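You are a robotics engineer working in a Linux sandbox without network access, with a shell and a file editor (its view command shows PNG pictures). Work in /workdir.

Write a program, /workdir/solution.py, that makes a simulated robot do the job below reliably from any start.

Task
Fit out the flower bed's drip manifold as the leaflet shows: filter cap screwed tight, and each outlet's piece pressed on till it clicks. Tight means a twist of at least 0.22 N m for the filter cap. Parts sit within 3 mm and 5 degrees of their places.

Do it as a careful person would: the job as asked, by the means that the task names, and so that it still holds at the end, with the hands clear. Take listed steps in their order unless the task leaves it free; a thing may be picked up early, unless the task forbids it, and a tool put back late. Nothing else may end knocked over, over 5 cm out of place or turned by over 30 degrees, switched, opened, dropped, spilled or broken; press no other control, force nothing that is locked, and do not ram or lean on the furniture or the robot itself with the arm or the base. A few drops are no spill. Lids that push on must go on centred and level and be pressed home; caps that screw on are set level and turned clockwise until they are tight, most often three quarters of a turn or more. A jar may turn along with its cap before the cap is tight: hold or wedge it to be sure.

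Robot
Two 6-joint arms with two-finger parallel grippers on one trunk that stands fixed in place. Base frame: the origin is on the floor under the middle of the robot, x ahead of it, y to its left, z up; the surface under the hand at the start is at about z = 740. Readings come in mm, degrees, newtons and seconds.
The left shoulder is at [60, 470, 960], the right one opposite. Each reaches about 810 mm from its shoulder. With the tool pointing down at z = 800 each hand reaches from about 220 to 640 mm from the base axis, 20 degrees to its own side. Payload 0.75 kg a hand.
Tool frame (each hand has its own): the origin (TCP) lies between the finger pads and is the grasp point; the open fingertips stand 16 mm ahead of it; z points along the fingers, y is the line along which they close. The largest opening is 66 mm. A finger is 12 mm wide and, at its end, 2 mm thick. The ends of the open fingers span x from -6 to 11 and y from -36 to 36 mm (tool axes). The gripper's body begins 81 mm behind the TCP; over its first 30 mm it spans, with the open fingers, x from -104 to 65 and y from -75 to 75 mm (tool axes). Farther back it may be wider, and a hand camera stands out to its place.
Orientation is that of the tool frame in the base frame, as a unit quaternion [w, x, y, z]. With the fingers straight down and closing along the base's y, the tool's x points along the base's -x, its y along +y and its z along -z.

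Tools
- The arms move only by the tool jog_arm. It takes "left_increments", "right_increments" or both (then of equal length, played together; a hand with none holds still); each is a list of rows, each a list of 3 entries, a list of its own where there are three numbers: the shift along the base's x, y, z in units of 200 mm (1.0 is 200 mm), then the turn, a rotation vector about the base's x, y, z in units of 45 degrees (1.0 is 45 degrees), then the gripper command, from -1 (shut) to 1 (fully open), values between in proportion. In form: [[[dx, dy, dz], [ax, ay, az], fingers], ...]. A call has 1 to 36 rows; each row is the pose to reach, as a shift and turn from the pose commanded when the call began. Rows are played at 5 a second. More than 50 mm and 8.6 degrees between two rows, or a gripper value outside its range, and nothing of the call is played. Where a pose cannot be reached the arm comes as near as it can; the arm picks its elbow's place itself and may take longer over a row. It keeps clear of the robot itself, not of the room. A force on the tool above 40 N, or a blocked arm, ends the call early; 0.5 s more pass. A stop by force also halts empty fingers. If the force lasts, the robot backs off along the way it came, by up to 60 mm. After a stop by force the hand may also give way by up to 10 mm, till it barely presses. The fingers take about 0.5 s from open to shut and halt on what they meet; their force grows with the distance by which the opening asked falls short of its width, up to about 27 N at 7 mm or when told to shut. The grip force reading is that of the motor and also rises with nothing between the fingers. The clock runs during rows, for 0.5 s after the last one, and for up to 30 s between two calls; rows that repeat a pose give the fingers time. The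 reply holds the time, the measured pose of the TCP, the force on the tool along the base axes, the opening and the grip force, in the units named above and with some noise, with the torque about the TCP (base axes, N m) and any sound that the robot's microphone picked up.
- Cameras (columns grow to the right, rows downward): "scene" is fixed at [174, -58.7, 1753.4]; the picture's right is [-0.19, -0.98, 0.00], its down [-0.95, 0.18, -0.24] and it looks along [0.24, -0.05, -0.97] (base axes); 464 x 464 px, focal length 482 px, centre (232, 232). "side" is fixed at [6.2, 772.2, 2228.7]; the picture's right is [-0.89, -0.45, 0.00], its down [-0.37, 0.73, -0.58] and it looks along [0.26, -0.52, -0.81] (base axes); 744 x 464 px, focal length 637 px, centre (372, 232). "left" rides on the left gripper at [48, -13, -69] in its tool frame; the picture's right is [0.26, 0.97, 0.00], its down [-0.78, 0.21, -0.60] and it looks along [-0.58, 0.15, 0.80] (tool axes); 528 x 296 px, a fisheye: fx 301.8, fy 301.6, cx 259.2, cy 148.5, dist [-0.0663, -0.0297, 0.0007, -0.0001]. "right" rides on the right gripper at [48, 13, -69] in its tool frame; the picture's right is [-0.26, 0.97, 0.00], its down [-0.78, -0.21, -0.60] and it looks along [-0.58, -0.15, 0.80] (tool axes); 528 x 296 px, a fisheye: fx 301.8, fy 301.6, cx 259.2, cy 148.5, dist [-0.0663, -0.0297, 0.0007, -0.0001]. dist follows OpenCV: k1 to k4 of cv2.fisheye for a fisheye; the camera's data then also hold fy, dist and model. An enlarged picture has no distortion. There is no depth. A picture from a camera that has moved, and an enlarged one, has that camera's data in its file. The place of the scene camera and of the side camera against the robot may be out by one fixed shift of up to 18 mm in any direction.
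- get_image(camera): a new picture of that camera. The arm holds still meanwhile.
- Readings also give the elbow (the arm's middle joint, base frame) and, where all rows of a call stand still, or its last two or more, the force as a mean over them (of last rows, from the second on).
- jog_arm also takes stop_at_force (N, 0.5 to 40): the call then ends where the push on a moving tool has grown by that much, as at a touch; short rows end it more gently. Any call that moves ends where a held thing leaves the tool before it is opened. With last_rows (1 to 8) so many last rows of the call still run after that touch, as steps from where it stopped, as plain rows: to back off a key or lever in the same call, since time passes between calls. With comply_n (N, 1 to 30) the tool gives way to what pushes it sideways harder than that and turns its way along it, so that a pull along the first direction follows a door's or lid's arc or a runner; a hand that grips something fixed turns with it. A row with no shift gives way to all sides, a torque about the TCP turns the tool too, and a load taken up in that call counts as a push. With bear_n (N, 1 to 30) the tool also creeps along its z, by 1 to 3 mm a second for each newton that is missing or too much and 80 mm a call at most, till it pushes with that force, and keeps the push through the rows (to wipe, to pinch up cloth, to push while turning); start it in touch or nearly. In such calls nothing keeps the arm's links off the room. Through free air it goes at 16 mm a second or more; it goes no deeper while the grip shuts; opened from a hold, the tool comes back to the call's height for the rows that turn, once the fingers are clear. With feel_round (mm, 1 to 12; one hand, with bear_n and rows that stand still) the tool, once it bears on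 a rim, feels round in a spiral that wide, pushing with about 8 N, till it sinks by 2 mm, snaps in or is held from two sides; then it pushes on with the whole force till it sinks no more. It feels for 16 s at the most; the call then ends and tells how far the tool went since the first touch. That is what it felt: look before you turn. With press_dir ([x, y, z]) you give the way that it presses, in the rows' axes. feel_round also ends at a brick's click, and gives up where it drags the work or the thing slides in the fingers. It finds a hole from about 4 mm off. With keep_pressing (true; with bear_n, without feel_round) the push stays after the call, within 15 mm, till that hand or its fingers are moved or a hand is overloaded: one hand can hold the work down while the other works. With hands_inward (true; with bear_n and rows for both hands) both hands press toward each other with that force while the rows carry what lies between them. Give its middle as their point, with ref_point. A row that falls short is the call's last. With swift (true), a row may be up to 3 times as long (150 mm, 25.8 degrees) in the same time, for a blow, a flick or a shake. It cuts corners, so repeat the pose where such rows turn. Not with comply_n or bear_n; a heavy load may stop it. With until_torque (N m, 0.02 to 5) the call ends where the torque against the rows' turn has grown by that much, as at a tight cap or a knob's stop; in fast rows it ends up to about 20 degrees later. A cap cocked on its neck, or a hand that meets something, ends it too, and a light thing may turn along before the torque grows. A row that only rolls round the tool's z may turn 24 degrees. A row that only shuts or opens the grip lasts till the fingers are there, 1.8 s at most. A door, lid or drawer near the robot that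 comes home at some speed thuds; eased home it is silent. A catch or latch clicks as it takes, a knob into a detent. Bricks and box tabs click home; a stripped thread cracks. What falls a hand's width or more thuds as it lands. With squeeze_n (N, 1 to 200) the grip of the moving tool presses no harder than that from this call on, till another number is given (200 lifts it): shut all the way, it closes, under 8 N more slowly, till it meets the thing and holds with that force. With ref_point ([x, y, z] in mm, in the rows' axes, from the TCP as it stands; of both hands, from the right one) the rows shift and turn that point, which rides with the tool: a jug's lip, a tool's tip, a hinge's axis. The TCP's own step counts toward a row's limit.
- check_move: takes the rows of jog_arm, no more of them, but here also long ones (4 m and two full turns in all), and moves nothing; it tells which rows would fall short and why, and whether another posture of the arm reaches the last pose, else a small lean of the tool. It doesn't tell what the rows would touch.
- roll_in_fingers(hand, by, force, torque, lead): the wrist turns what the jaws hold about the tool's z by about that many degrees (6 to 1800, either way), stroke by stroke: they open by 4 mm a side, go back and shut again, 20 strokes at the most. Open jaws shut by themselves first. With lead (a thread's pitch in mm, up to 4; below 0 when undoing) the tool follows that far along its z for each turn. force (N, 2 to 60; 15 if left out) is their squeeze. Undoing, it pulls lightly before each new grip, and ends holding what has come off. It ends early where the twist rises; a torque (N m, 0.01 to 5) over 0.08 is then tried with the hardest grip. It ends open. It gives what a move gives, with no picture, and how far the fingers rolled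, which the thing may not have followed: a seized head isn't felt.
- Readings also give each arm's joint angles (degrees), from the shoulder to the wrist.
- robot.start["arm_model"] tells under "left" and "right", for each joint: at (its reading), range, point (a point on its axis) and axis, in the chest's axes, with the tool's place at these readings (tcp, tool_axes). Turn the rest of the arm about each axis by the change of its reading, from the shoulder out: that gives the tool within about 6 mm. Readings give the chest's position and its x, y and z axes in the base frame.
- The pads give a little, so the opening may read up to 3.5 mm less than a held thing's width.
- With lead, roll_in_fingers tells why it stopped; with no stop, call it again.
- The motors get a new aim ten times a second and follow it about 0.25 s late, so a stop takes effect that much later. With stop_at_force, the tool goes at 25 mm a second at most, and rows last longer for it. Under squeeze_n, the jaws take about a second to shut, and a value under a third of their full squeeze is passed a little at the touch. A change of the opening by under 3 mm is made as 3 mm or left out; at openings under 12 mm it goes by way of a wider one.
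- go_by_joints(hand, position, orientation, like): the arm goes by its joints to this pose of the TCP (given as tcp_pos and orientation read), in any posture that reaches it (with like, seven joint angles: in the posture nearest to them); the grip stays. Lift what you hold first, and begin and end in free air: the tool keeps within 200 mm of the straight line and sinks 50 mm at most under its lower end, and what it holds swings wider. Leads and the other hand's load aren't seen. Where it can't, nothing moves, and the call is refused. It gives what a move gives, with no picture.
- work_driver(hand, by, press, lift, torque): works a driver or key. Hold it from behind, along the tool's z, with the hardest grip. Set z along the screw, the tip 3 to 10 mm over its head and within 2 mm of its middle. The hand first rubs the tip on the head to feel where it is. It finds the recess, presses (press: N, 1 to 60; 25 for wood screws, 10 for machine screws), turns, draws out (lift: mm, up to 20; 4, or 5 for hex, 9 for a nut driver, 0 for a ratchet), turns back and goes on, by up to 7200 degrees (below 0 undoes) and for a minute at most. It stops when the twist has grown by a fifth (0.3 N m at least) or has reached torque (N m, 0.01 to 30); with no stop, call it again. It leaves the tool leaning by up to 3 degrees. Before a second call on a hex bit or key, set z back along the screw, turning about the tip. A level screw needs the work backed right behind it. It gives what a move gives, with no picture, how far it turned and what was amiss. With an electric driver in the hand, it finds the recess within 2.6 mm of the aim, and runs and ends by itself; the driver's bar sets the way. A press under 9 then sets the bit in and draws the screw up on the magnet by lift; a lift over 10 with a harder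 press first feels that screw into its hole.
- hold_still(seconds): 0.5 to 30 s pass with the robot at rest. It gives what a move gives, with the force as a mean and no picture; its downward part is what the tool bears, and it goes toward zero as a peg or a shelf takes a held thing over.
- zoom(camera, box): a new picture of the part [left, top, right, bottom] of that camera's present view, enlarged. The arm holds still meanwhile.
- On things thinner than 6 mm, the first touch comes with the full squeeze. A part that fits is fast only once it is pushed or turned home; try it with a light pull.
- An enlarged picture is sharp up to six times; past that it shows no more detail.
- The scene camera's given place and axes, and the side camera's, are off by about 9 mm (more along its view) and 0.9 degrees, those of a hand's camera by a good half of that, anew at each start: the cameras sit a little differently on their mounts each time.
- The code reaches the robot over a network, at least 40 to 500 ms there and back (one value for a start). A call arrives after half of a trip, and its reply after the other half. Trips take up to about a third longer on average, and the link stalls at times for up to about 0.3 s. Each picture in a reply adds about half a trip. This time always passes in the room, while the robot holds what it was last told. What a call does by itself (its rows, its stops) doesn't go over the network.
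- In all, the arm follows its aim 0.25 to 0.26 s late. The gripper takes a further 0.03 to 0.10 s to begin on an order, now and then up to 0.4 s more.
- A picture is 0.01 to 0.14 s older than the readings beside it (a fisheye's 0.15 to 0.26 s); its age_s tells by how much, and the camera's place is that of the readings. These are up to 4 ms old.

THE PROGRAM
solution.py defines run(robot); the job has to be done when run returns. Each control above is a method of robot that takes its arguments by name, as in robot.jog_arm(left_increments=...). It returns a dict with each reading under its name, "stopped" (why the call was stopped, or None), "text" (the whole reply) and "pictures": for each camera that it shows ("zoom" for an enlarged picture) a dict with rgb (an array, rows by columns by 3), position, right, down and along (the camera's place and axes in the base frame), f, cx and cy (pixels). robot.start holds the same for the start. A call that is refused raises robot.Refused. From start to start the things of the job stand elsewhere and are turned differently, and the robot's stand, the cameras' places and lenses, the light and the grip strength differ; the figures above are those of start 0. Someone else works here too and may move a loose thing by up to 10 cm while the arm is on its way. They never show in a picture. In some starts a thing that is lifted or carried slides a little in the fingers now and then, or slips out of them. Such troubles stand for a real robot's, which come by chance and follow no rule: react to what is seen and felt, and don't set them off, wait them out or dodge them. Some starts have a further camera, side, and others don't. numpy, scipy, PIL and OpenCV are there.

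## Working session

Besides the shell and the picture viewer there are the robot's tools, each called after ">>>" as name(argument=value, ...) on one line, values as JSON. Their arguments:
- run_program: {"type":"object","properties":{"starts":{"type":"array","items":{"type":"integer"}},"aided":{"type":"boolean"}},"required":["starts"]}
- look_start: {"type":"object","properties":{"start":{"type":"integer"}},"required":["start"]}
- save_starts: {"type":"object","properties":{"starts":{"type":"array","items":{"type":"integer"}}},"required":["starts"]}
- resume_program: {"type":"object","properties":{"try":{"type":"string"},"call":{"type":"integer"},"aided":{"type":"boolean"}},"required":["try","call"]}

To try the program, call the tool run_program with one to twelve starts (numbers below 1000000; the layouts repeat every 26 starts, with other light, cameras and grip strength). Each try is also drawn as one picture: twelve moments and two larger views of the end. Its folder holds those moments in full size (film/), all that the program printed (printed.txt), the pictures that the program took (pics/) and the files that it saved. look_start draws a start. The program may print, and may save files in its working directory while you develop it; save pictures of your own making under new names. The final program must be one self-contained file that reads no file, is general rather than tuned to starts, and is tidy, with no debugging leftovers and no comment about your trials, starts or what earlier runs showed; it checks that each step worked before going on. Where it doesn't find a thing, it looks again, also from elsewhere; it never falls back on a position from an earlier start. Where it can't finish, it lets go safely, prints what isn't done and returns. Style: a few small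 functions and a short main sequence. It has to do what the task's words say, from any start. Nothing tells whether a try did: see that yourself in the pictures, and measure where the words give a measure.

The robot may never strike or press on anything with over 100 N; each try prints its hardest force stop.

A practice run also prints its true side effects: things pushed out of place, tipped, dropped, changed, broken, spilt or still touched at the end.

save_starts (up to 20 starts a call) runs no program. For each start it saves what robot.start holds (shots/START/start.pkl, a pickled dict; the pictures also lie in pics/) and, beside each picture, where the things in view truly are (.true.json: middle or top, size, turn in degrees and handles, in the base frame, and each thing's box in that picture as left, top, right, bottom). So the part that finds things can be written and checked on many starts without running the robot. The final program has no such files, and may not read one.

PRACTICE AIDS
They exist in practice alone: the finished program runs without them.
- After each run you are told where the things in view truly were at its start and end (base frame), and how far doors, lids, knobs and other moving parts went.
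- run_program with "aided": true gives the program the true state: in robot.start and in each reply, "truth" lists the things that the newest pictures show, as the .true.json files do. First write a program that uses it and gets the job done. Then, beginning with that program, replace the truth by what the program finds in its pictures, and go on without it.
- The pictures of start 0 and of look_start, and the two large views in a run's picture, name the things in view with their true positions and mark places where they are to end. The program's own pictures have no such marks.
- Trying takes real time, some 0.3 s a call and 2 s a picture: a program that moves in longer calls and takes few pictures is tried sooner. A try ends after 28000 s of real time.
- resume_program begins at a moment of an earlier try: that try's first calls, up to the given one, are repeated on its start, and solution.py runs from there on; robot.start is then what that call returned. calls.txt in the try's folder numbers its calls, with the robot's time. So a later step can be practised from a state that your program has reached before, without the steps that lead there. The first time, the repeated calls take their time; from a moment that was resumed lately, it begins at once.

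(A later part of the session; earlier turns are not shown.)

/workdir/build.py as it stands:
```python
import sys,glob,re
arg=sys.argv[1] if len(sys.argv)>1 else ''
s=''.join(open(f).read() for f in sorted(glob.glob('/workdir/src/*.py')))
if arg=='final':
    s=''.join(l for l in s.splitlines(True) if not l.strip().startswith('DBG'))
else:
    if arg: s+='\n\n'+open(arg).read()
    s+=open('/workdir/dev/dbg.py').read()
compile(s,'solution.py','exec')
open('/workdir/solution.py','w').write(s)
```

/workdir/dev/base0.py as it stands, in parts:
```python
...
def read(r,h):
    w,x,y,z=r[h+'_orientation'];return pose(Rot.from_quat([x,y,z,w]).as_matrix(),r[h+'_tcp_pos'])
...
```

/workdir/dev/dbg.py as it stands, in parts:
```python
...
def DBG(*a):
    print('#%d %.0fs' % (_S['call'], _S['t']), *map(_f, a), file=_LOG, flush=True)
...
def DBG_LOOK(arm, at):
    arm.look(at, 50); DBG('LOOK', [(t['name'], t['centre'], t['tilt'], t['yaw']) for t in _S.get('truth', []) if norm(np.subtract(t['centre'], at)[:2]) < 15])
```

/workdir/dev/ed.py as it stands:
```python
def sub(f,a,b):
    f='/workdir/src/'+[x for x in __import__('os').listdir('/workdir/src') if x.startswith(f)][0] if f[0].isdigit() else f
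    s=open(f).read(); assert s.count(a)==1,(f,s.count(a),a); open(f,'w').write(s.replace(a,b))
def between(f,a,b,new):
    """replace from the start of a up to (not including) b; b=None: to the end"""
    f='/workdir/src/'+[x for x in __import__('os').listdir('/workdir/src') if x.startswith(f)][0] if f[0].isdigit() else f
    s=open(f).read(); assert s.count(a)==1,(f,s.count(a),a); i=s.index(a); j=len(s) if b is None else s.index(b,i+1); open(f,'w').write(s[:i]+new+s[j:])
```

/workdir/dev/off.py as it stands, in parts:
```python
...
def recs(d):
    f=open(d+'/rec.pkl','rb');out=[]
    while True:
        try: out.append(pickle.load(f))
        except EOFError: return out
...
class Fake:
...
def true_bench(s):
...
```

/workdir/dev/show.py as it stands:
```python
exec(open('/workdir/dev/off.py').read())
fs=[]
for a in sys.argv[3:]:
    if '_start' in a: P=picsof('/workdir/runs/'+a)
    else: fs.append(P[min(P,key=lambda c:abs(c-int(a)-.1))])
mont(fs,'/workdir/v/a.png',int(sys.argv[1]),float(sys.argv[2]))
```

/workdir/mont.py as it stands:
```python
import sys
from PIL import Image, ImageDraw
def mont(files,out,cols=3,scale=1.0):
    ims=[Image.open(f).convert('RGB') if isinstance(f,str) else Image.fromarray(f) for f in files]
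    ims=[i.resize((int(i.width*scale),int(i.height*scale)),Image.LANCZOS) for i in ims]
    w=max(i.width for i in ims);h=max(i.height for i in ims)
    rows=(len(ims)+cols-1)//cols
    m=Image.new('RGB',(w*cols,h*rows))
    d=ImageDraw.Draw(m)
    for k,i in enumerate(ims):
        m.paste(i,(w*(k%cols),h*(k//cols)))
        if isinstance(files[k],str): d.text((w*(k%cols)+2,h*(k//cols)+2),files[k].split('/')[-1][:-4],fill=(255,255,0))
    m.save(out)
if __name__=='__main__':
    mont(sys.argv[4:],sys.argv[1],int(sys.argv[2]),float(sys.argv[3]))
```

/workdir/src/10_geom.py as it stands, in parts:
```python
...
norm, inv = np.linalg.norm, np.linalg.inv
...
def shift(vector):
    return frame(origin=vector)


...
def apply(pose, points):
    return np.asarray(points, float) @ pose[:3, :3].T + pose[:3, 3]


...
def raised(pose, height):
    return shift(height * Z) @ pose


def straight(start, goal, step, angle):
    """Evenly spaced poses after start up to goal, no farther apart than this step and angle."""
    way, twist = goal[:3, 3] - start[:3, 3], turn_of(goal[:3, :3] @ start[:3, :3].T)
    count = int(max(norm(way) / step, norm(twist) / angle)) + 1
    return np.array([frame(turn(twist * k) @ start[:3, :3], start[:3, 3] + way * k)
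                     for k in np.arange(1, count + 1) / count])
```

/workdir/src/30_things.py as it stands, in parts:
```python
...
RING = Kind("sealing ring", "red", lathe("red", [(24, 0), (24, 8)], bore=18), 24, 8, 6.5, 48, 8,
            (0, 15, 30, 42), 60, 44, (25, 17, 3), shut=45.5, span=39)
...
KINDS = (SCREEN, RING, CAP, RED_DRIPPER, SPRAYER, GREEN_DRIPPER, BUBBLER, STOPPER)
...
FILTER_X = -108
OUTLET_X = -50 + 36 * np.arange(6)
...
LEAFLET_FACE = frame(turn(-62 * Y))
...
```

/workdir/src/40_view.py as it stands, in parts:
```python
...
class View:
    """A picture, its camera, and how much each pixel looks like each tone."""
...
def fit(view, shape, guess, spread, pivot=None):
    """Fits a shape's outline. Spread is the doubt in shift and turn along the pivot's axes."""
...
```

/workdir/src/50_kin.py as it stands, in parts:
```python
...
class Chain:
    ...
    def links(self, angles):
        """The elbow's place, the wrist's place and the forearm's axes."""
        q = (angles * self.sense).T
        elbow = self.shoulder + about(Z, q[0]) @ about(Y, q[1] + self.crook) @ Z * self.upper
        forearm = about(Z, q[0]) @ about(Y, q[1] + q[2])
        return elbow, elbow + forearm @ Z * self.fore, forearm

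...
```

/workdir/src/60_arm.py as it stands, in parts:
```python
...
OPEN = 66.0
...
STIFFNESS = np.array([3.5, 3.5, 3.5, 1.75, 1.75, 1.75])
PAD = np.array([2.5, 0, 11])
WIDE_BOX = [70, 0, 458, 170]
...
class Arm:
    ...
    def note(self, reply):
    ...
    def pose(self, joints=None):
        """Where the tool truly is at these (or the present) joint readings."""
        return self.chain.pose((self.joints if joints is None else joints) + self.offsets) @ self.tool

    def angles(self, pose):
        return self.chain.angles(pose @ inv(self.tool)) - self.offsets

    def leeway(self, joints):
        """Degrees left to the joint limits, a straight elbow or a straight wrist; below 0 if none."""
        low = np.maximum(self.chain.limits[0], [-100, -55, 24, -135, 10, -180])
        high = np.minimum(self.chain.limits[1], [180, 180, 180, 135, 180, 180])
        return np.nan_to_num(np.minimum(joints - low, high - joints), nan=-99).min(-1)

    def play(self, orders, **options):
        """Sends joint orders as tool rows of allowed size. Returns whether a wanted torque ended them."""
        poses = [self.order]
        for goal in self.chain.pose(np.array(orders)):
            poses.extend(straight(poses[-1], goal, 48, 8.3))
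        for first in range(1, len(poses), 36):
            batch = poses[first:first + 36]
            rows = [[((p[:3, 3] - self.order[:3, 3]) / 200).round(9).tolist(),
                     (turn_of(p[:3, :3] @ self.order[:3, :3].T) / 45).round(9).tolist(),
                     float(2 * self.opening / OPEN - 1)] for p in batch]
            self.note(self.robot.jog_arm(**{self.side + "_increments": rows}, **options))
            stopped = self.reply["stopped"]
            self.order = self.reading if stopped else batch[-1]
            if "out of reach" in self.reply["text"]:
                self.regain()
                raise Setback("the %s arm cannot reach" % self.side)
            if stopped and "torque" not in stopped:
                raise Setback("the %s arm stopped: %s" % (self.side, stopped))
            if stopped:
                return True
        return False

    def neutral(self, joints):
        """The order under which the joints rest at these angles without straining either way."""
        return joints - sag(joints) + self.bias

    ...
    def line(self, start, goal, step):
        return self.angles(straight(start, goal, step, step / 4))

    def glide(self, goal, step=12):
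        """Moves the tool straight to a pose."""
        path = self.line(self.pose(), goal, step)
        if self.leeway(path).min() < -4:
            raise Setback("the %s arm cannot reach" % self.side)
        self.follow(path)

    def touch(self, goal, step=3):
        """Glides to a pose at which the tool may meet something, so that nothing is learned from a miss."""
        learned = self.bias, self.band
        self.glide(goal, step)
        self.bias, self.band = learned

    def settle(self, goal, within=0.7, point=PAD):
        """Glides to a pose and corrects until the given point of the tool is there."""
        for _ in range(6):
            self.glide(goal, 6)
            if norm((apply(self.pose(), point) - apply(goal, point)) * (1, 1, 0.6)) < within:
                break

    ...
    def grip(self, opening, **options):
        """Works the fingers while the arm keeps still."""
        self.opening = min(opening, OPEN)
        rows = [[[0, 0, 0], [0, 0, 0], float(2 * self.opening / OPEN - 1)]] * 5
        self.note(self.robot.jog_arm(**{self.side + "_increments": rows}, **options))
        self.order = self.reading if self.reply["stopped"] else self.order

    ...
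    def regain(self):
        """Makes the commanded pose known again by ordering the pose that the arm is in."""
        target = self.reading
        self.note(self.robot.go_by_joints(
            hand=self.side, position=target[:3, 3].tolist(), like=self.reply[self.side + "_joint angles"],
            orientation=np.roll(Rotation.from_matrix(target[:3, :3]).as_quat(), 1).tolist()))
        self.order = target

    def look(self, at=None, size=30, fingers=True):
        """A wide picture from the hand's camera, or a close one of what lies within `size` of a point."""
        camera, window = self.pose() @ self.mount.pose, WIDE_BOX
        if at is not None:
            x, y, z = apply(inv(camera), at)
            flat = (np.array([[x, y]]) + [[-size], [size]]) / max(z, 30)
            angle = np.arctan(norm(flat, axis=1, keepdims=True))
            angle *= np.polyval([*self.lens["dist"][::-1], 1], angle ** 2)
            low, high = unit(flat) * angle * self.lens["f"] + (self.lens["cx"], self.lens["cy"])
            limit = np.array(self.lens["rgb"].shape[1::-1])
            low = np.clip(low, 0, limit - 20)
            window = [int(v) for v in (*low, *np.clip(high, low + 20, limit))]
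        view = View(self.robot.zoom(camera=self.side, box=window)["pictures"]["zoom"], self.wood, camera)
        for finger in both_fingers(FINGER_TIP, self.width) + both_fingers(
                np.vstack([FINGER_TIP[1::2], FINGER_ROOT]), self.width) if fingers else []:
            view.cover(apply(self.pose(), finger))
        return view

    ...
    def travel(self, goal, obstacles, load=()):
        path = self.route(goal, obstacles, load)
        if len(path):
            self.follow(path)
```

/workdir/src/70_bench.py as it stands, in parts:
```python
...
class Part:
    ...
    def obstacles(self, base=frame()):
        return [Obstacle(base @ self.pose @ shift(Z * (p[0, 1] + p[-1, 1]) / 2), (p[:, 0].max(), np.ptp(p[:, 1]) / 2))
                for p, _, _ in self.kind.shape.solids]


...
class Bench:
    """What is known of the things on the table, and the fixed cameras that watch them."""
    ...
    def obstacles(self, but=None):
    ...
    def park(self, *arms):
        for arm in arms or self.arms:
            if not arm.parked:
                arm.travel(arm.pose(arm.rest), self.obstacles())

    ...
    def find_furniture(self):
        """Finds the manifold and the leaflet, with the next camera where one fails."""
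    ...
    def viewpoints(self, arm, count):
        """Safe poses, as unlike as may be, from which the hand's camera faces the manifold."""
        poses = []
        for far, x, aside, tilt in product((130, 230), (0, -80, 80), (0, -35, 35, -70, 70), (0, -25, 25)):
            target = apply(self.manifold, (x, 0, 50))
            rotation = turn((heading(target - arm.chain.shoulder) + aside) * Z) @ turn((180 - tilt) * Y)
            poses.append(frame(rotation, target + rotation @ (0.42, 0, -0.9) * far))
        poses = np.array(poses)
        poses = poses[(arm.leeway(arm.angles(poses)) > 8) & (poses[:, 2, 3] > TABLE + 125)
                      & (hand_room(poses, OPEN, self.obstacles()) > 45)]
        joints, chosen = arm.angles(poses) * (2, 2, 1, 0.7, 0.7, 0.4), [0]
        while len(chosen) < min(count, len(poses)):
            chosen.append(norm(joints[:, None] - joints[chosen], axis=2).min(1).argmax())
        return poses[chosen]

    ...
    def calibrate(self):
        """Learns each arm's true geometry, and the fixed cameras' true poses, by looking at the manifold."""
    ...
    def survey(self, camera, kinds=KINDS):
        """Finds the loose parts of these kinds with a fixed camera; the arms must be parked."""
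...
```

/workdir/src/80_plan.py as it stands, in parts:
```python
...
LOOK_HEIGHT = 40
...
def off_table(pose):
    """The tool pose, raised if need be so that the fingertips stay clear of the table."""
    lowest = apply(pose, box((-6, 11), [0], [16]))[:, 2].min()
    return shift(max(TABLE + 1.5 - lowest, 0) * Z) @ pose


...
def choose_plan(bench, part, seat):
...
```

```bash
cd /workdir; for s in 1 20; do grep -v " mv " runs/015_start$s/log.txt | sed -n '/PLAN sprayer/,$p' | grep -E "lower|top |press|TEXT|pick|stopper" | grep -v LOOK | cut -c1-110 | cut -d' ' -f3-; done; grep -E "turn 4" runs/015_start20/log.txt | cut -c1-150;  grep -A9 "PLAN sealing" runs/015_start*/log.txt | cut -c17-100; python3 dev/show.py 2 0.8 015_start1 84 015_start20 $(grep "hold sealing" runs/015_start20/log.txt | sed 's/#\([0-9]*\).*/\1/')
```

```text
pick sprayer 0.78 [2.07 0.63 1.78 0.   0.   0.51]
lower sprayer 1.20 [1.19 0.57 6.93] w 16.80
lower sprayer 1.20 [0.87 0.37 1.2 ] w 16.80
top sprayer 0.85 [-0.14 -1.21  3.59  0.57  0.13 -0.  ] slant 42.00
TEXT right ['heard: snap']
press 7 [-0.17 -0.34 -2.03] [-6.56, -8.19, 12.58]
pick green dripper 0.85 [ 3.18  2.71  0.67  0.    0.   -0.25]
lower green dripper 1.20 [0.36 0.9  3.82] w 20.40
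top green dripper 0.85 [-0.97  1.16  1.98 -0.07  0.2   0.  ] slant 42.00
press 7 [ 1.31 -1.1   0.66] [4.42, 3.21, 12.48]
press 11 [ 1.31 -0.81  0.66] [13.51, 10.0, 17.36]
TEXT right ['heard: snap']
press 16 [ 1.42 -1.4  -0.54] [1.77, 1.86, 21.21]
pick bubbler 0.92 [ 1.67  0.44  1.   -0.   -0.    0.21]
pick bubbler 0.92 [1.52 3.09 0.83 0.   0.   0.34]
lower bubbler 1.20 [0.47 0.41 3.31] w 23.30
top bubbler 0.75 [-0.56  0.9   2.11  0.07  0.08 -0.  ] slant 30.00
press 7 [-0.75 -0.43  0.45] [14.68, 14.1, 14.4]
TEXT right ['heard: snap']
press 11 [-1.14 -0.83 -0.35] [6.04, 5.24, 15.58]
pick red dripper 0.95 [ 3.55 -0.15 -0.03  0.    0.   -0.26]
lower red dripper 1.20 [0.42 0.4  3.88] w 20.40
top red dripper 0.83 [-0.83  1.35  2.34 -0.41  0.06 -0.  ] slant 30.00
press 7 [-0.2  -1.69 -0.13] [-5.86, -5.06, 11.02]
press 11 [ 0.1  -1.5  -0.32] [12.15, 10.46, 18.46]
TEXT right ['heard: snap']
press 16 [-0.4  -2.09 -1.23] [0.69, 0.24, 21.1]
PLAN stopper right 0.27 False
pick stopper 0.93 [1.26 1.76 1.93 0.   0.   0.  ]
hold stopper 0.85 92.46 [-0.1  -0.01 -0.06 -0.44  0.12  0.3 ] width 16.80
hold stopper 0.97 109.07 [-0.05 -0.    1.63  0.02 -0.2  -0.01] width 16.80
lower stopper 1.20 [ 0.29 -0.58  1.21] w 16.80
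top stopper 0.85 [-1.    0.9   3.09 -0.32 -0.01 -0.  ] slant 30.00
TEXT right ['heard: snap']
press 7 [ 0.6  -0.55 -1.19] [-3.89, -2.61, 11.03]
pick sprayer 0.80 [ 1.07  1.78  0.74 -0.   -0.    0.08]
lower sprayer 1.20 [0.39 0.01 1.3 ] w 16.80
top sprayer 0.75 [ 1.09  0.81  3.72  0.24 -1.15  0.  ] slant 0.00
press 7 [-0.34  0.88 -2.68] [-7.19, -7.53, 9.79]
TEXT right ['heard: snap']
press 11 [ 0.15  1.1  -3.67] [10.61, 10.7, 19.38]
pick green dripper 0.95 [ 1.74  1.25 -0.89  0.    0.    0.32]
lower green dripper 1.20 [0.23 0.83 3.28] w 20.60
top green dripper 0.85 [-0.29  0.7   1.48  0.03 -0.09 -0.  ] slant 0.00
press 7 [ 0.34  0.55 -0.91] [11.33, 10.82, 16.1]
TEXT right ['heard: snap']
press 11 [ 0.21  0.04 -1.75] [-3.84, -2.41, 13.91]
pick bubbler 0.94 [ 2.09  1.61  0.12 -0.   -0.   -0.34]
lower bubbler 1.20 [-0.17  0.55  5.59] w 23.40
lower bubbler 1.20 [1.19 0.74 7.83] w 23.40
lower bubbler 1.20 [-0.78 -0.13  1.32] w 23.40
top bubbler 0.53 [-0.13 -0.13 -0.39 -0.1  -1.43 -0.  ] slant 0.00
press 7 [0.76 0.25 1.54] [-1.19, 0.11, 13.96]
TEXT right ['heard: snap']
press 11 [-0.13  0.15  0.37] [-0.28, 0.34, 16.91]
pick red dripper 0.95 [ 1.12  0.21 -0.92  0.    0.    0.13]
lower red dripper 1.20 [0.2  0.78 1.38] w 20.60
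top red dripper 0.86 [-0.53 -0.25  1.45 -0.02 -0.23 -0.  ] slant 0.00
press 7 [-0.83 -0.81  5.79] [6.93, 4.6, 12.79]
press 11 [-1.65 -1.31 -0.89] [1.34, 1.45, 13.29]
press 16 [-1.67 -1.59 -1.1 ] [10.65, 7.71, 18.35]
TEXT right ['heard: snap']
press 22 [-1.86 -1.7  -2.07] [3.46, 3.35, 21.46]
PLAN stopper right 0.51 False
pick stopper 0.99 [2.36 1.89 0.13 0.   0.   0.  ]
hold stopper 0.91 96.91 [-0.22  0.01  0.01  0.03 -0.01 -0.04] width 16.80
hold stopper 0.90 96.12 [-0.01 -0.    0.05 -0.01  0.23 -0.01] width 16.80
lower stopper 1.20 [-0.52 -0.2   2.07] w 16.80
top stopper 0.91 [-0.84 -0.31  2.16 -0.26  0.3   0.  ] slant 15.00
TEXT right ['heard: snap']
press 7 [ 0.64 -0.19 -1.87] [-8.61, -5.3, 12.54]
#179 394s turn 4 0 [ 0.65 -0.33 -2.57] 60.75 M [-0.09, 0.08, 0.07] [9.5, -15.7, 8.3] 44.80 False
#181 397s turn 4 1 [ 0.44 -0.58 -2.92] 20.60 M [0.34, 0.19, 0.07] [10.5, -18.7, 10.7] 44.80 False
#183 400s turn 4 2 [ 0.21 -0.81 -2.83] -19.62 M [-0.18, -0.2, 0.08] [-6.2, 11.6, 4.1] 44.80 False
#185 402s turn 4 3 [-0.04 -0.71 -3.35] -59.72 M [-0.14, -0.19, 0.02] [-2.1, 1.9, 5.1] 44.80 False
#187 405s turn 4 4 [-0.17 -0.35 -3.96] -100.00 M [-0.03, -0.15, 0.07] [-0.2, 0.3, 4.4] 44.80 False
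log.txt:#77 181s PLAN sealing ring left 0.22 False
log.txt-#78 187s    mv l 12 [461.  261.7 797.5] err [-2.7  0.5 -3. ] miss [-0.   -0.
log.txt-#79 187s pick sealing ring 0.89 [0.34 0.54 0.64 0.   0.   0.  ]
log.txt-#80 190s    mv l 3 [461.4 262.2 782.1] err [ 0.2 -0.3 -0.2] miss [-0.03 -0.0
log.txt-#81 192s    mv l 4 [461.4 262.2 758.1] err [ 0.2 -0.5 -0.1] miss [-0.   -0.0
log.txt-#83 197s    mv l 4 [461.4 262.2 778.1] err [ 0.8 -0.4  1.9] miss [ 0.    0.1
log.txt-#84 197s hold sealing ring 0.02 4.52 [-0.63  0.   -0.13 -0.17  0.05 -0.  ] w
log.txt-#84 197s SETBACK the sealing ring is not seen in the fingers
log.txt-#87 203s    mv l 6 [461.5 262.2 822.8] err [ 0.6 -0.   0.6] miss [-0.    0.0
log.txt-#87 203s PLAN filter cap left 0.88 False

/log.txt:#81 199s PLAN sealing ring left 0.08 False
/log.txt-#82 207s    mv l 16 [570.1 122.6 800.9] err [-1.6 -0.8  2. ] miss [-0.18  0
/log.txt-#83 207s pick sealing ring 0.82 [ 0.11 -1.02  0.43  0.    0.    0.  ]
/log.txt-#84 209s    mv l 3 [570.2 121.6 785.3] err [0.1 1.6 0.2] miss [ 0.2   0.02 
/log.txt-#85 211s    mv l 1 [570.2 121.6 785.3] err [-1.2  2.9 -3.9] miss [ 0.14 -0.
/log.txt-#86 213s    mv l 1 [570.2 121.6 785.3] err [-0.3  1.1 -0.3] miss [ 0.08  0.
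/log.txt-#87 215s    mv l 4 [570.2 121.6 761.3] err [-0.5  0.3  0.4] miss [ 0.08  0.
/log.txt-#89 219s    mv l 4 [570.2 121.6 781.3] err [-1.   0.8 -2.7] miss [-0.   -0.
/log.txt-#90 219s hold sealing ring 0.02 4.19 [-0.83  0.23 -0.33  0.27  1.39 -0.15] 
/log.txt-#90 219s SETBACK the sealing ring is not seen in the fingers
```

View /workdir/v/a.png

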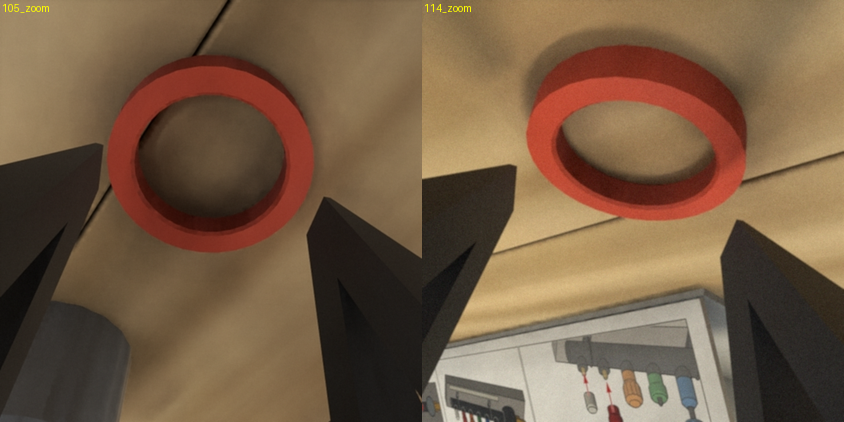

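```bash
cd /workdir && cat > dev/m_r.py <<'E'
def run(robot):
    bench = Bench(robot)
    for arm in bench.arms: arm.regain()
    bench.park(); bench.find_furniture()
    bench.look("scene", apply(bench.leaflet @ LEAFLET_FACE, (141, 0, 0)), 230)
    bench.calibrate()
    bench.loose = bench.survey("scene")
    part = [p for p in bench.loose if p.kind is RING][0]; seat = shift((FILTER_X, 0, 60))
    plan = choose_plan(bench, part, bench.manifold @ seat); arm = plan.arm
    arm.travel(raised(plan.pick, LOOK_HEIGHT), bench.obstacles())
    for w in (44, 42.5, 41, 39, 36):
        seen = fit(arm.look(part.middle, 50), RING.shape, part.pose, (4, 4, 1, 0, 0, 0))
        goal = off_table(seen.pose @ inv(part.pose) @ plan.pick)
        arm.settle(raised(goal, 24), 1.5); arm.settle(goal, 0.9)
        arm.grip(w); DBG('GRIP', w, arm.width, arm.reply[arm.side + '_gripper_force']); DBG_LOOK(arm, part.middle)
        arm.glide(raised(goal, 10), 4); DBG('LIFT', w, arm.width, arm.reply[arm.side + '_gripper_force']); DBG_LOOK(arm, part.middle + 10 * Z)
        arm.note(robot.hold_still(seconds=20)); DBG_LOOK(arm, part.middle + 10 * Z)
        arm.touch(raised(goal, 1)); arm.grip(OPEN); arm.glide(raised(goal, 40))
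E
python3 build.py dev/m_r.py
```

```text
(no output)
```

>>> run_program(starts=[2,10], aided=true)

```text
start 2: the program crashed; ended at 106 s after 36 calls; force stops 1, the hardest at 40 N; side effects: none; picture: runs/016_start2/film.png
truly, at the start (base frame, mm): drip manifold middle [387.0, 172.0, 781.0], turned -30.0 degrees; filter screen middle [411.0, 487.0, 771.0], turned 99.0 degrees; sealing ring middle [580.0, 354.0, 744.0], turned 50.0 degrees; filter cap middle [521.0, 557.0, 762.0], turned -21.0 degrees; dripper middle [453.0, -83.0, 751.0], turned -14.0 degrees; sprayer middle [476.0, -7.0, 750.0], turned -16.0 degrees; dripper middle [614.0, 146.0, 751.0], turned -152.0 degrees; bubbler middle [594.0, 200.0, 752.0], turned 3.0 degrees; dripper middle [394.0, -157.0, 751.0], turned -3.0 degrees; stopper middle [278.0, -100.0, 749.0], turned -126.0 degrees
truly, at the end (base frame, mm): drip manifold middle [387.0, 172.0, 781.0], turned -30.0 degrees; filter screen middle [411.0, 487.0, 771.0], turned 99.0 degrees; sealing ring middle [580.0, 354.0, 744.0], turned 50.0 degrees; filter cap middle [521.0, 557.0, 762.0], turned -21.0 degrees; dripper middle [453.0, -83.0, 751.0], turned -14.0 degrees; sprayer middle [476.0, -7.0, 750.0], turned -16.0 degrees; dripper middle [614.0, 146.0, 751.0], turned -152.0 degrees; bubbler middle [594.0, 200.0, 752.0], turned 3.0 degrees; dripper middle [394.0, -157.0, 751.0], turned -3.0 degrees; stopper middle [278.0, -100.0, 749.0], turned -126.0 degrees; manifold leaflet middle [799.0, 207.0, 873.0], turned -77.0 degrees
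Traceback (most recent call last):
  File "solution.py", line 1246, in run
    try: _run(_Counted(robot))
         ~~~~^^^^^^^^^^^^^^^^^
  File "solution.py", line 1191, in run
    bench.calibrate()
    ~~~~~~~~~~~~~~~^^
  File "solution.py", line 880, in calibrate
    arm.travel(pose, self.obstacles())
    ~~~~~~~~~~^^^^^^^^^^^^^^^^^^^^^^^^
  File "solution.py", line 681, in travel
    self.follow(path)
    ~~~~~~~~~~~^^^^^^
  File "solution.py", line 559, in follow
    self.play([*orders, *[orders[-1]] * 3])
    ~~~~~~~~~^^^^^^^^^^^^^^^^^^^^^^^^^^^^^^
  File "solution.py", line 545, in play
    raise Setback("the %s arm stopped: %s" % (self.side, stopped))
<run_path>.Setback: the right arm stopped: stopped in row 4 (right hand): the force on the tool passed its limit at 40 N (the readings are from after the stop); the commanded pose is now the measured one

start 10: the program ran to its end; ended at 315 s after 119 calls; force stops 0; side effects: none; picture: runs/016_start10/film.png
truly, at the start (base frame, mm): drip manifold middle [462.0, 49.0, 781.0], turned -158.0 degrees; filter screen middle [548.0, 359.0, 771.0], turned -28.0 degrees; sealing ring middle [616.0, 324.0, 744.0], turned 10.0 degrees; filter cap middle [465.0, 284.0, 762.0], turned -176.0 degrees; dripper middle [520.0, -299.0, 751.0], turned -18.0 degrees; sprayer middle [612.0, -159.0, 750.0], turned -30.0 degrees; dripper middle [398.0, -134.0, 751.0], turned -135.0 degrees; bubbler middle [548.0, -110.0, 752.0], turned 27.0 degrees; dripper middle [373.0, -326.0, 751.0], turned -110.0 degrees; stopper middle [498.0, -129.0, 749.0], turned 138.0 degrees
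truly, at the end (base frame, mm): drip manifold middle [462.0, 49.0, 781.0], turned -158.0 degrees; filter screen middle [548.0, 359.0, 771.0], turned -28.0 degrees; sealing ring middle [619.0, 326.0, 744.0], turned 14.0 degrees; filter cap middle [465.0, 284.0, 762.0], turned -176.0 degrees; dripper middle [520.0, -299.0, 751.0], turned -18.0 degrees; sprayer middle [612.0, -159.0, 750.0], turned -30.0 degrees; dripper middle [398.0, -134.0, 751.0], turned -135.0 degrees; bubbler middle [548.0, -110.0, 752.0], turned 27.0 degrees; dripper middle [373.0, -326.0, 751.0], turned -110.0 degrees; stopper middle [498.0, -129.0, 749.0], turned 138.0 degrees; manifold leaflet middle [779.0, 219.0, 873.0], turned -92.0 degrees
```

```bash
cd /workdir && grep -hE "GRIP|LIFT|LOOK|TEXT" runs/016_start*/log.txt | cut -c1-120
```

```text
#60 138s GRIP 44 44.20 0.60
#61 138s LOOK [('sealing ring', [616.0, 324.0, 744.0], 0, 10.0)]
#62 140s LIFT 44 44.00 0.00
#63 140s LOOK [('sealing ring', [615.0, 324.0, 744.0], 0, 11.0)]
#65 161s LOOK [('sealing ring', [615.0, 324.0, 744.0], 0, 11.0)]
#74 176s GRIP 42.50 33.30 0.10
#75 176s LOOK [('sealing ring', [616.0, 325.0, 744.0], 0, 12.0)]
#76 178s LIFT 42.50 42.30 0.70
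#77 178s LOOK [('sealing ring', [615.0, 325.0, 752.0], 0, 12.0)]
#79 199s LOOK [('sealing ring', [619.0, 324.0, 760.0], 1, 12.0)]
#86 215s GRIP 41 41.30 0.80
#87 215s LOOK [('sealing ring', [616.0, 325.0, 744.0], 0, 12.0)]
#88 217s LIFT 41 41.10 0.80
#89 217s LOOK [('sealing ring', [616.0, 326.0, 753.0], 0, 12.0)]
#91 238s LOOK [('sealing ring', [618.0, 324.0, 761.0], 1, 12.0)]
#99 252s GRIP 39 29.90 2.60
#100 252s LOOK [('sealing ring', [616.0, 326.0, 744.0], 0, 12.0)]
#101 254s LIFT 39 39.30 1.30
#102 254s LOOK [('sealing ring', [617.0, 325.0, 752.0], 0, 13.0)]
#104 275s LOOK [('sealing ring', [618.0, 326.0, 758.0], 1, 13.0)]
#111 287s GRIP 36 34.50 3.10
#112 287s LOOK [('sealing ring', [619.0, 325.0, 744.0], 0, 14.0)]
#113 288s LIFT 36 34.30 2.20
#114 288s LOOK [('sealing ring', [618.0, 325.0, 754.0], 0, 14.0)]
#116 309s LOOK [('sealing ring', [617.0, 324.0, 758.0], 1, 13.0)]
#36 106s TEXT right ['stopped in row 4 (right hand): the force on the tool passed its limit at 40 N (the readings are fr
```

```bash
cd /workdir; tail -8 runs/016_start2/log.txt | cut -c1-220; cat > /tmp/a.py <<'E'
exec(open('/workdir/dev/off.py').read())
np.set_printoptions(precision=1,suppress=True,linewidth=200)
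b=true_bench(2);a=b.arms[1]
for n,c,x in recs('runs/016_start2'):
    if n=='note' and c>=28:
        q=a.chain.angles(x[3]);e,w,_=a.chain.links(q);print(c,x[0],x[1],x[3][:3,3],x[3][:3,2].round(2),q,e,w,x[4])
E
python3 /tmp/a.py; python3 dev/show.py 3 0.7 016_start10 75 77 87 89 102 114
```

```text
#30 100s    mv r 36 [340.2  90.4 873. ] err [-0.3 -0.   0.1] miss [-0.07  0.07 -0.12  0.18  0.09 -0.  ] pull [ 1.  1. -1. -1. -1.  0.] bias [-0.01 -0.03  0.05  0.   -0.03  0.04] band [0.18 1.22 0.49 0.1  0.22 0.13]
#31 100s mount right 0.61 [ 38.55  13.82 -62.73]
#32 100s sighting right 0.79 557.69 [63.51 44.4  60.79 -0.18 49.77  0.05]
#33 104s    mv r 11 [457.9  41.  873. ] err [-0.1  0.3  1.3] miss [-0.    0.03  0.15 -0.06 -0.12 -0.48] pull [-1.  1. -1.  1.  1. -1.] bias [-0.03 -0.02  0.02  0.04 -0.01  0.04] band [0.17 1.23 0.51 0.07 0.21 0.13]
#34 104s mount right 0.93 [ 38.62  13.75 -62.58]
#35 104s sighting right 0.82 516.30 [ 44.83  57.4   35.34  22.84  68.31 -49.37]
#36 106s TEXT right ['stopped in row 4 (right hand): the force on the tool passed its limit at 40 N (the readings are from after the stop); the commanded pose is now the measured one']
#36 106s real 70.47 cpu 7.64
28 left 90.9 [ 205.   642.2 1021.2] [-0. -0. -1.] [nan nan nan nan nan nan] [nan nan nan] [nan nan nan] [7.4, 6.78, 5.56]
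29 right 98.7 [340.4  89.2 872.9] [ 0.2  0.4 -0.9] [63.4 44.3 60.9 -0.2 49.9  0. ] [ 172.8 -244.6 1133. ] [ 302.4   14.3 1054.1] [-10.4, -21.6, 0.4]
30 right 99.8 [339.9  90.4 873.1] [ 0.2  0.4 -0.9] [63.5 44.4 60.8 -0.2 49.8  0.1] [ 172.6 -244.2 1132.7] [ 301.8   15.  1054.1] [-10.79, -22.05, 0.6]
33 right 103.9 [470.2  39.3 882.8] [-0.   0.5 -0.9] [ 44.8  57.4  35.3  22.8  68.3 -49.4] [ 261.9 -269.3 1071.5] [ 474.5  -58.  1057.2] [-24.94, -24.19, -2.01]
36 right 105.8 [446.4  50.8 884.7] [-0.   0.5 -0.9] [ 47.9  55.6  37.8  19.9  67.8 -40.8] [ 248.6 -261.7 1080.5] [ 449.5  -39.5 1062.8] [-19.7, -23.3, -1.6]
```

View /workdir/runs/016_start2/film.png

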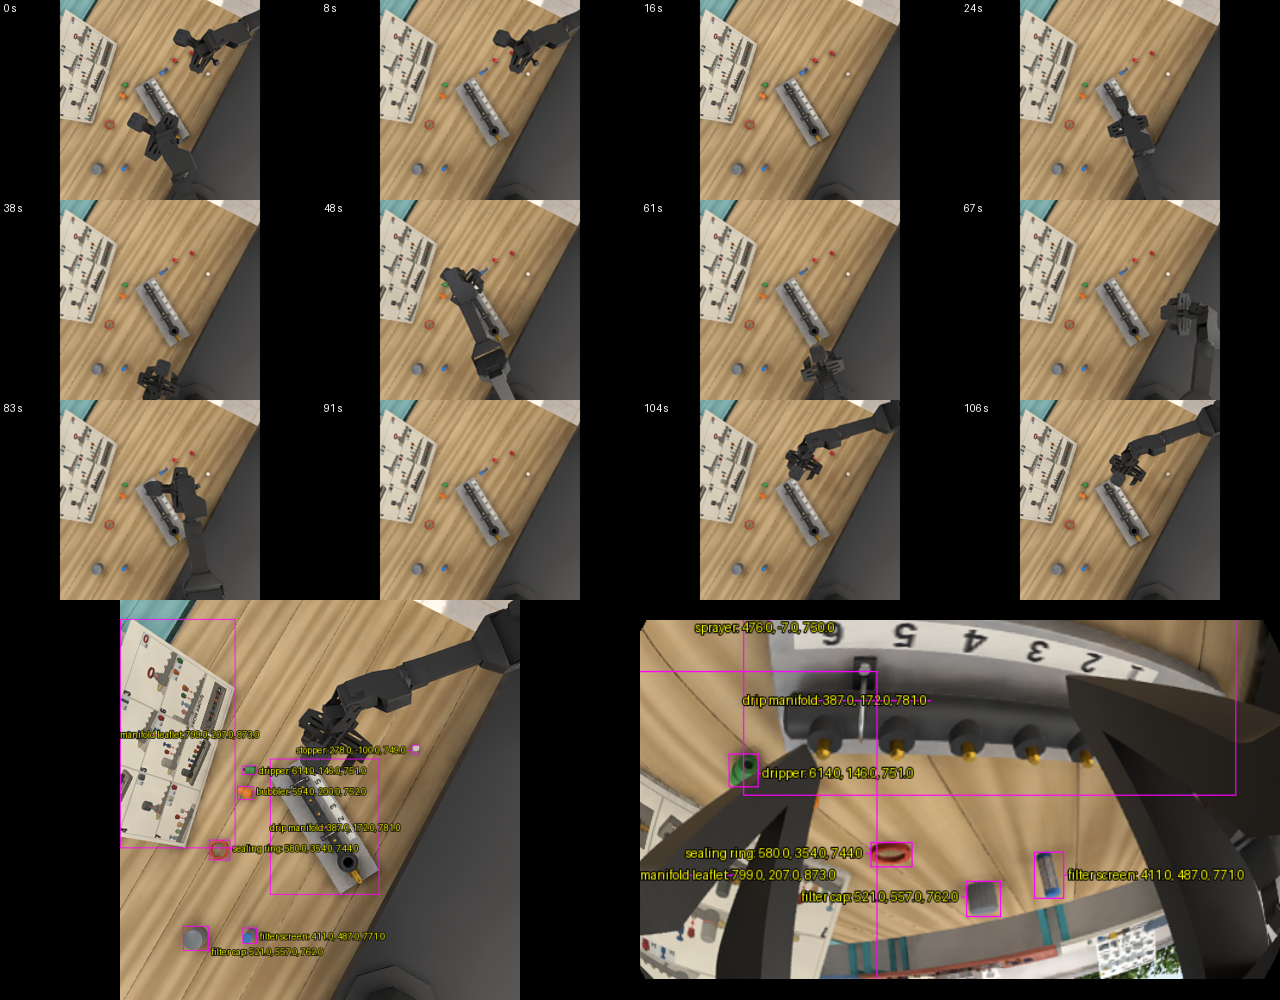

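```bash
cd /workdir; cat > /tmp/a.py <<'E'
exec(open('/workdir/dev/off.py').read())
np.set_printoptions(precision=1,suppress=True,linewidth=200)
b=true_bench(2)
for d in sorted(glob.glob('runs/0*')):
  try: R=recs(d)
  except Exception: continue
  for a in b.arms:
    D=[]
    for r in R:
        if isinstance(r,tuple) and len(r)==3 and r[0]=='note' and r[2][0]==a.side:
            x=r[2];q=a.chain.angles(x[3]);D.append((q[2],norm(x[4][:2])))
    D=np.array(D)
    if len(D)>15: print(d,a.side[0],[int(D[(D[:,0]>=lo)&(D[:,0]<lo+10),1].max(initial=0)) for lo in range(20,120,10)])
E
python3 /tmp/a.py
```

```text
runs/009_start0 l [0, 18, 0, 0, 0, 0, 0, 28, 20, 16]
runs/010_start0 l [0, 1, 30, 24, 21, 0, 0, 18, 0, 19]
runs/011_start1 l [0, 32, 0, 25, 23, 18, 0, 18, 15, 12]
runs/011_start1 r [0, 32, 31, 0, 25, 21, 19, 10, 17, 15]
runs/011_start20 l [0, 32, 23, 26, 26, 9, 19, 15, 16, 14]
runs/011_start20 r [0, 32, 0, 24, 0, 18, 16, 15, 15, 16]
runs/012_start1 r [0, 0, 0, 0, 25, 24, 20, 0, 0, 0]
runs/012_start20 r [0, 0, 0, 0, 26, 25, 21, 0, 0, 0]
runs/013_start1 r [0, 0, 0, 25, 23, 19, 0, 0, 0, 0]
runs/015_start1 l [0, 30, 0, 17, 22, 13, 0, 18, 15, 0]
runs/015_start1 r [0, 0, 31, 30, 27, 21, 1, 15, 17, 11]
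runs/015_start20 l [0, 32, 32, 24, 22, 19, 14, 15, 15, 14]
runs/015_start20 r [0, 5, 25, 24, 26, 19, 16, 21, 13, 15]
runs/016_start10 l [0, 0, 28, 0, 23, 21, 0, 0, 16, 15]
```

View /workdir/v/a.png

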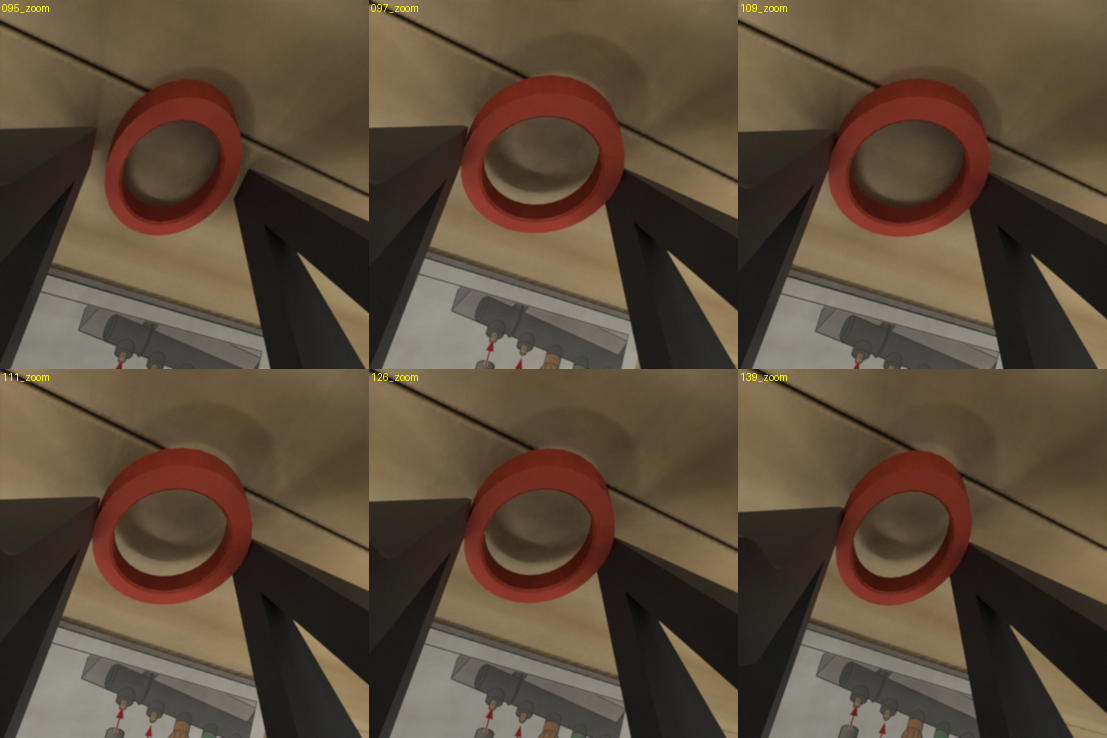

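```bash
cd /workdir && python3 - <<'E'
exec(open('dev/ed.py').read())
sub('60','''        for goal in self.chain.pose(np.array(orders)):
            poses.extend(straight(poses[-1], goal, 48, 8.3))
''','''        for joints in orders:
            poses.extend(straight(poses[-1], self.chain.pose(joints), np.interp(joints[2], *PACE), 8.3))
''')
sub('60','PAD = np','PACE = (30, 48, 75), (5, 10, 48)    # mm a row by elbow angle: a stretched arm has to go slowly\nPAD = np')
sub('60','self.play([*orders, *[orders[-1]] * 3])','self.play([*orders, *[orders[-1]] * 4, self.neutral(path[-1])])')
sub('60','''        view = View(self.robot.zoom(camera=self.side, box=window)["pictures"]["zoom"], self.wood, camera)
''','''        self.note(self.robot.zoom(camera=self.side, box=window))
        view = View(self.reply["pictures"]["zoom"], self.wood, self.pose() @ self.mount.pose)
''')
sub('70','poses[(arm.leeway(arm.angles(poses)) > 8) &','poses[(arm.leeway(arm.angles(poses)) > 12) & (arm.angles(poses)[:, 2] > 45) &')
E
python3 - <<'E'
import pickle
f=open('/workdir/runs/006_start5/rec.pkl','rb');x=pickle.load(f)
print([k for k in x[0][2]] )
E
cat > dev/t_hard.py <<'E'
exec(open('/workdir/dev/off.py').read())
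np.set_printoptions(precision=1,suppress=True,linewidth=200)
import os
def B(s):
    f='/tmp/b%d.pkl'%s
    if not os.path.exists(f):
        b=true_bench(s);pickle.dump((b.manifold,b.leaflet,[(KINDS.index(p.kind),p.pose) for p in b.loose]),open(f,'wb'))
    b=Bench(Fake(s));b.manifold,b.leaflet,l=pickle.load(open(f,'rb'));b.loose=[Part(KINDS[k],p) for k,p in l];return b
if __name__=='__main__':
  ims=[]
  for s in (4,16,25,18,19,22):
    b=B(s);im=np.full((420,560,3),255,np.uint8);P=lambda p:(int(280-p[1]*.45),int(415-p[0]*.45))
    cv2.polylines(im,[np.array([P(p) for p in apply(b.manifold,[(-165,-55,0),(165,-55,0),(165,55,0),(-165,55,0)])])],True,(0,0,0))
    cv2.polylines(im,[np.array([P(p) for p in apply(b.leaflet,[(0,-211,0),(132,-211,0),(132,211,0),(0,211,0)])])],True,(0,0,0))
    cv2.circle(im,P(apply(b.manifold,(FILTER_X,0,0))),11,(0,0,0));[cv2.circle(im,P(apply(b.manifold,(x,0,0))),4,(0,0,0)) for x in OUTLET_X]
    for p in b.loose:
        cv2.circle(im,P(p.middle),int(p.kind.radius*.45),(0,0,255));cv2.arrowedLine(im,P(p.middle),P(p.middle+50*p.pose[:3,2]),(255,0,0));cv2.putText(im,p.kind.name.split()[-1][:4],P(p.middle+[15,0,0]),0,.35,(0,100,0))
    for y in (470,-470): cv2.circle(im,P((60,y)),5,(0,0,0),-1);cv2.circle(im,P((60,y)),int(600*.45),(200,200,200))
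    cv2.line(im,P((185,700)),P((185,-700)),(0,0,0));cv2.putText(im,str(s),(5,20),0,.7,(0,0,0));ims.append(im)
  cv2.imwrite('v/a.png',np.vstack([np.hstack(ims[i:i+2]) for i in (0,2,4)]))
E
python3 dev/t_hard.py
```

```text
['position', 'right', 'down', 'along', 'f', 'cx', 'cy', 'age_s', 'rgb']
```

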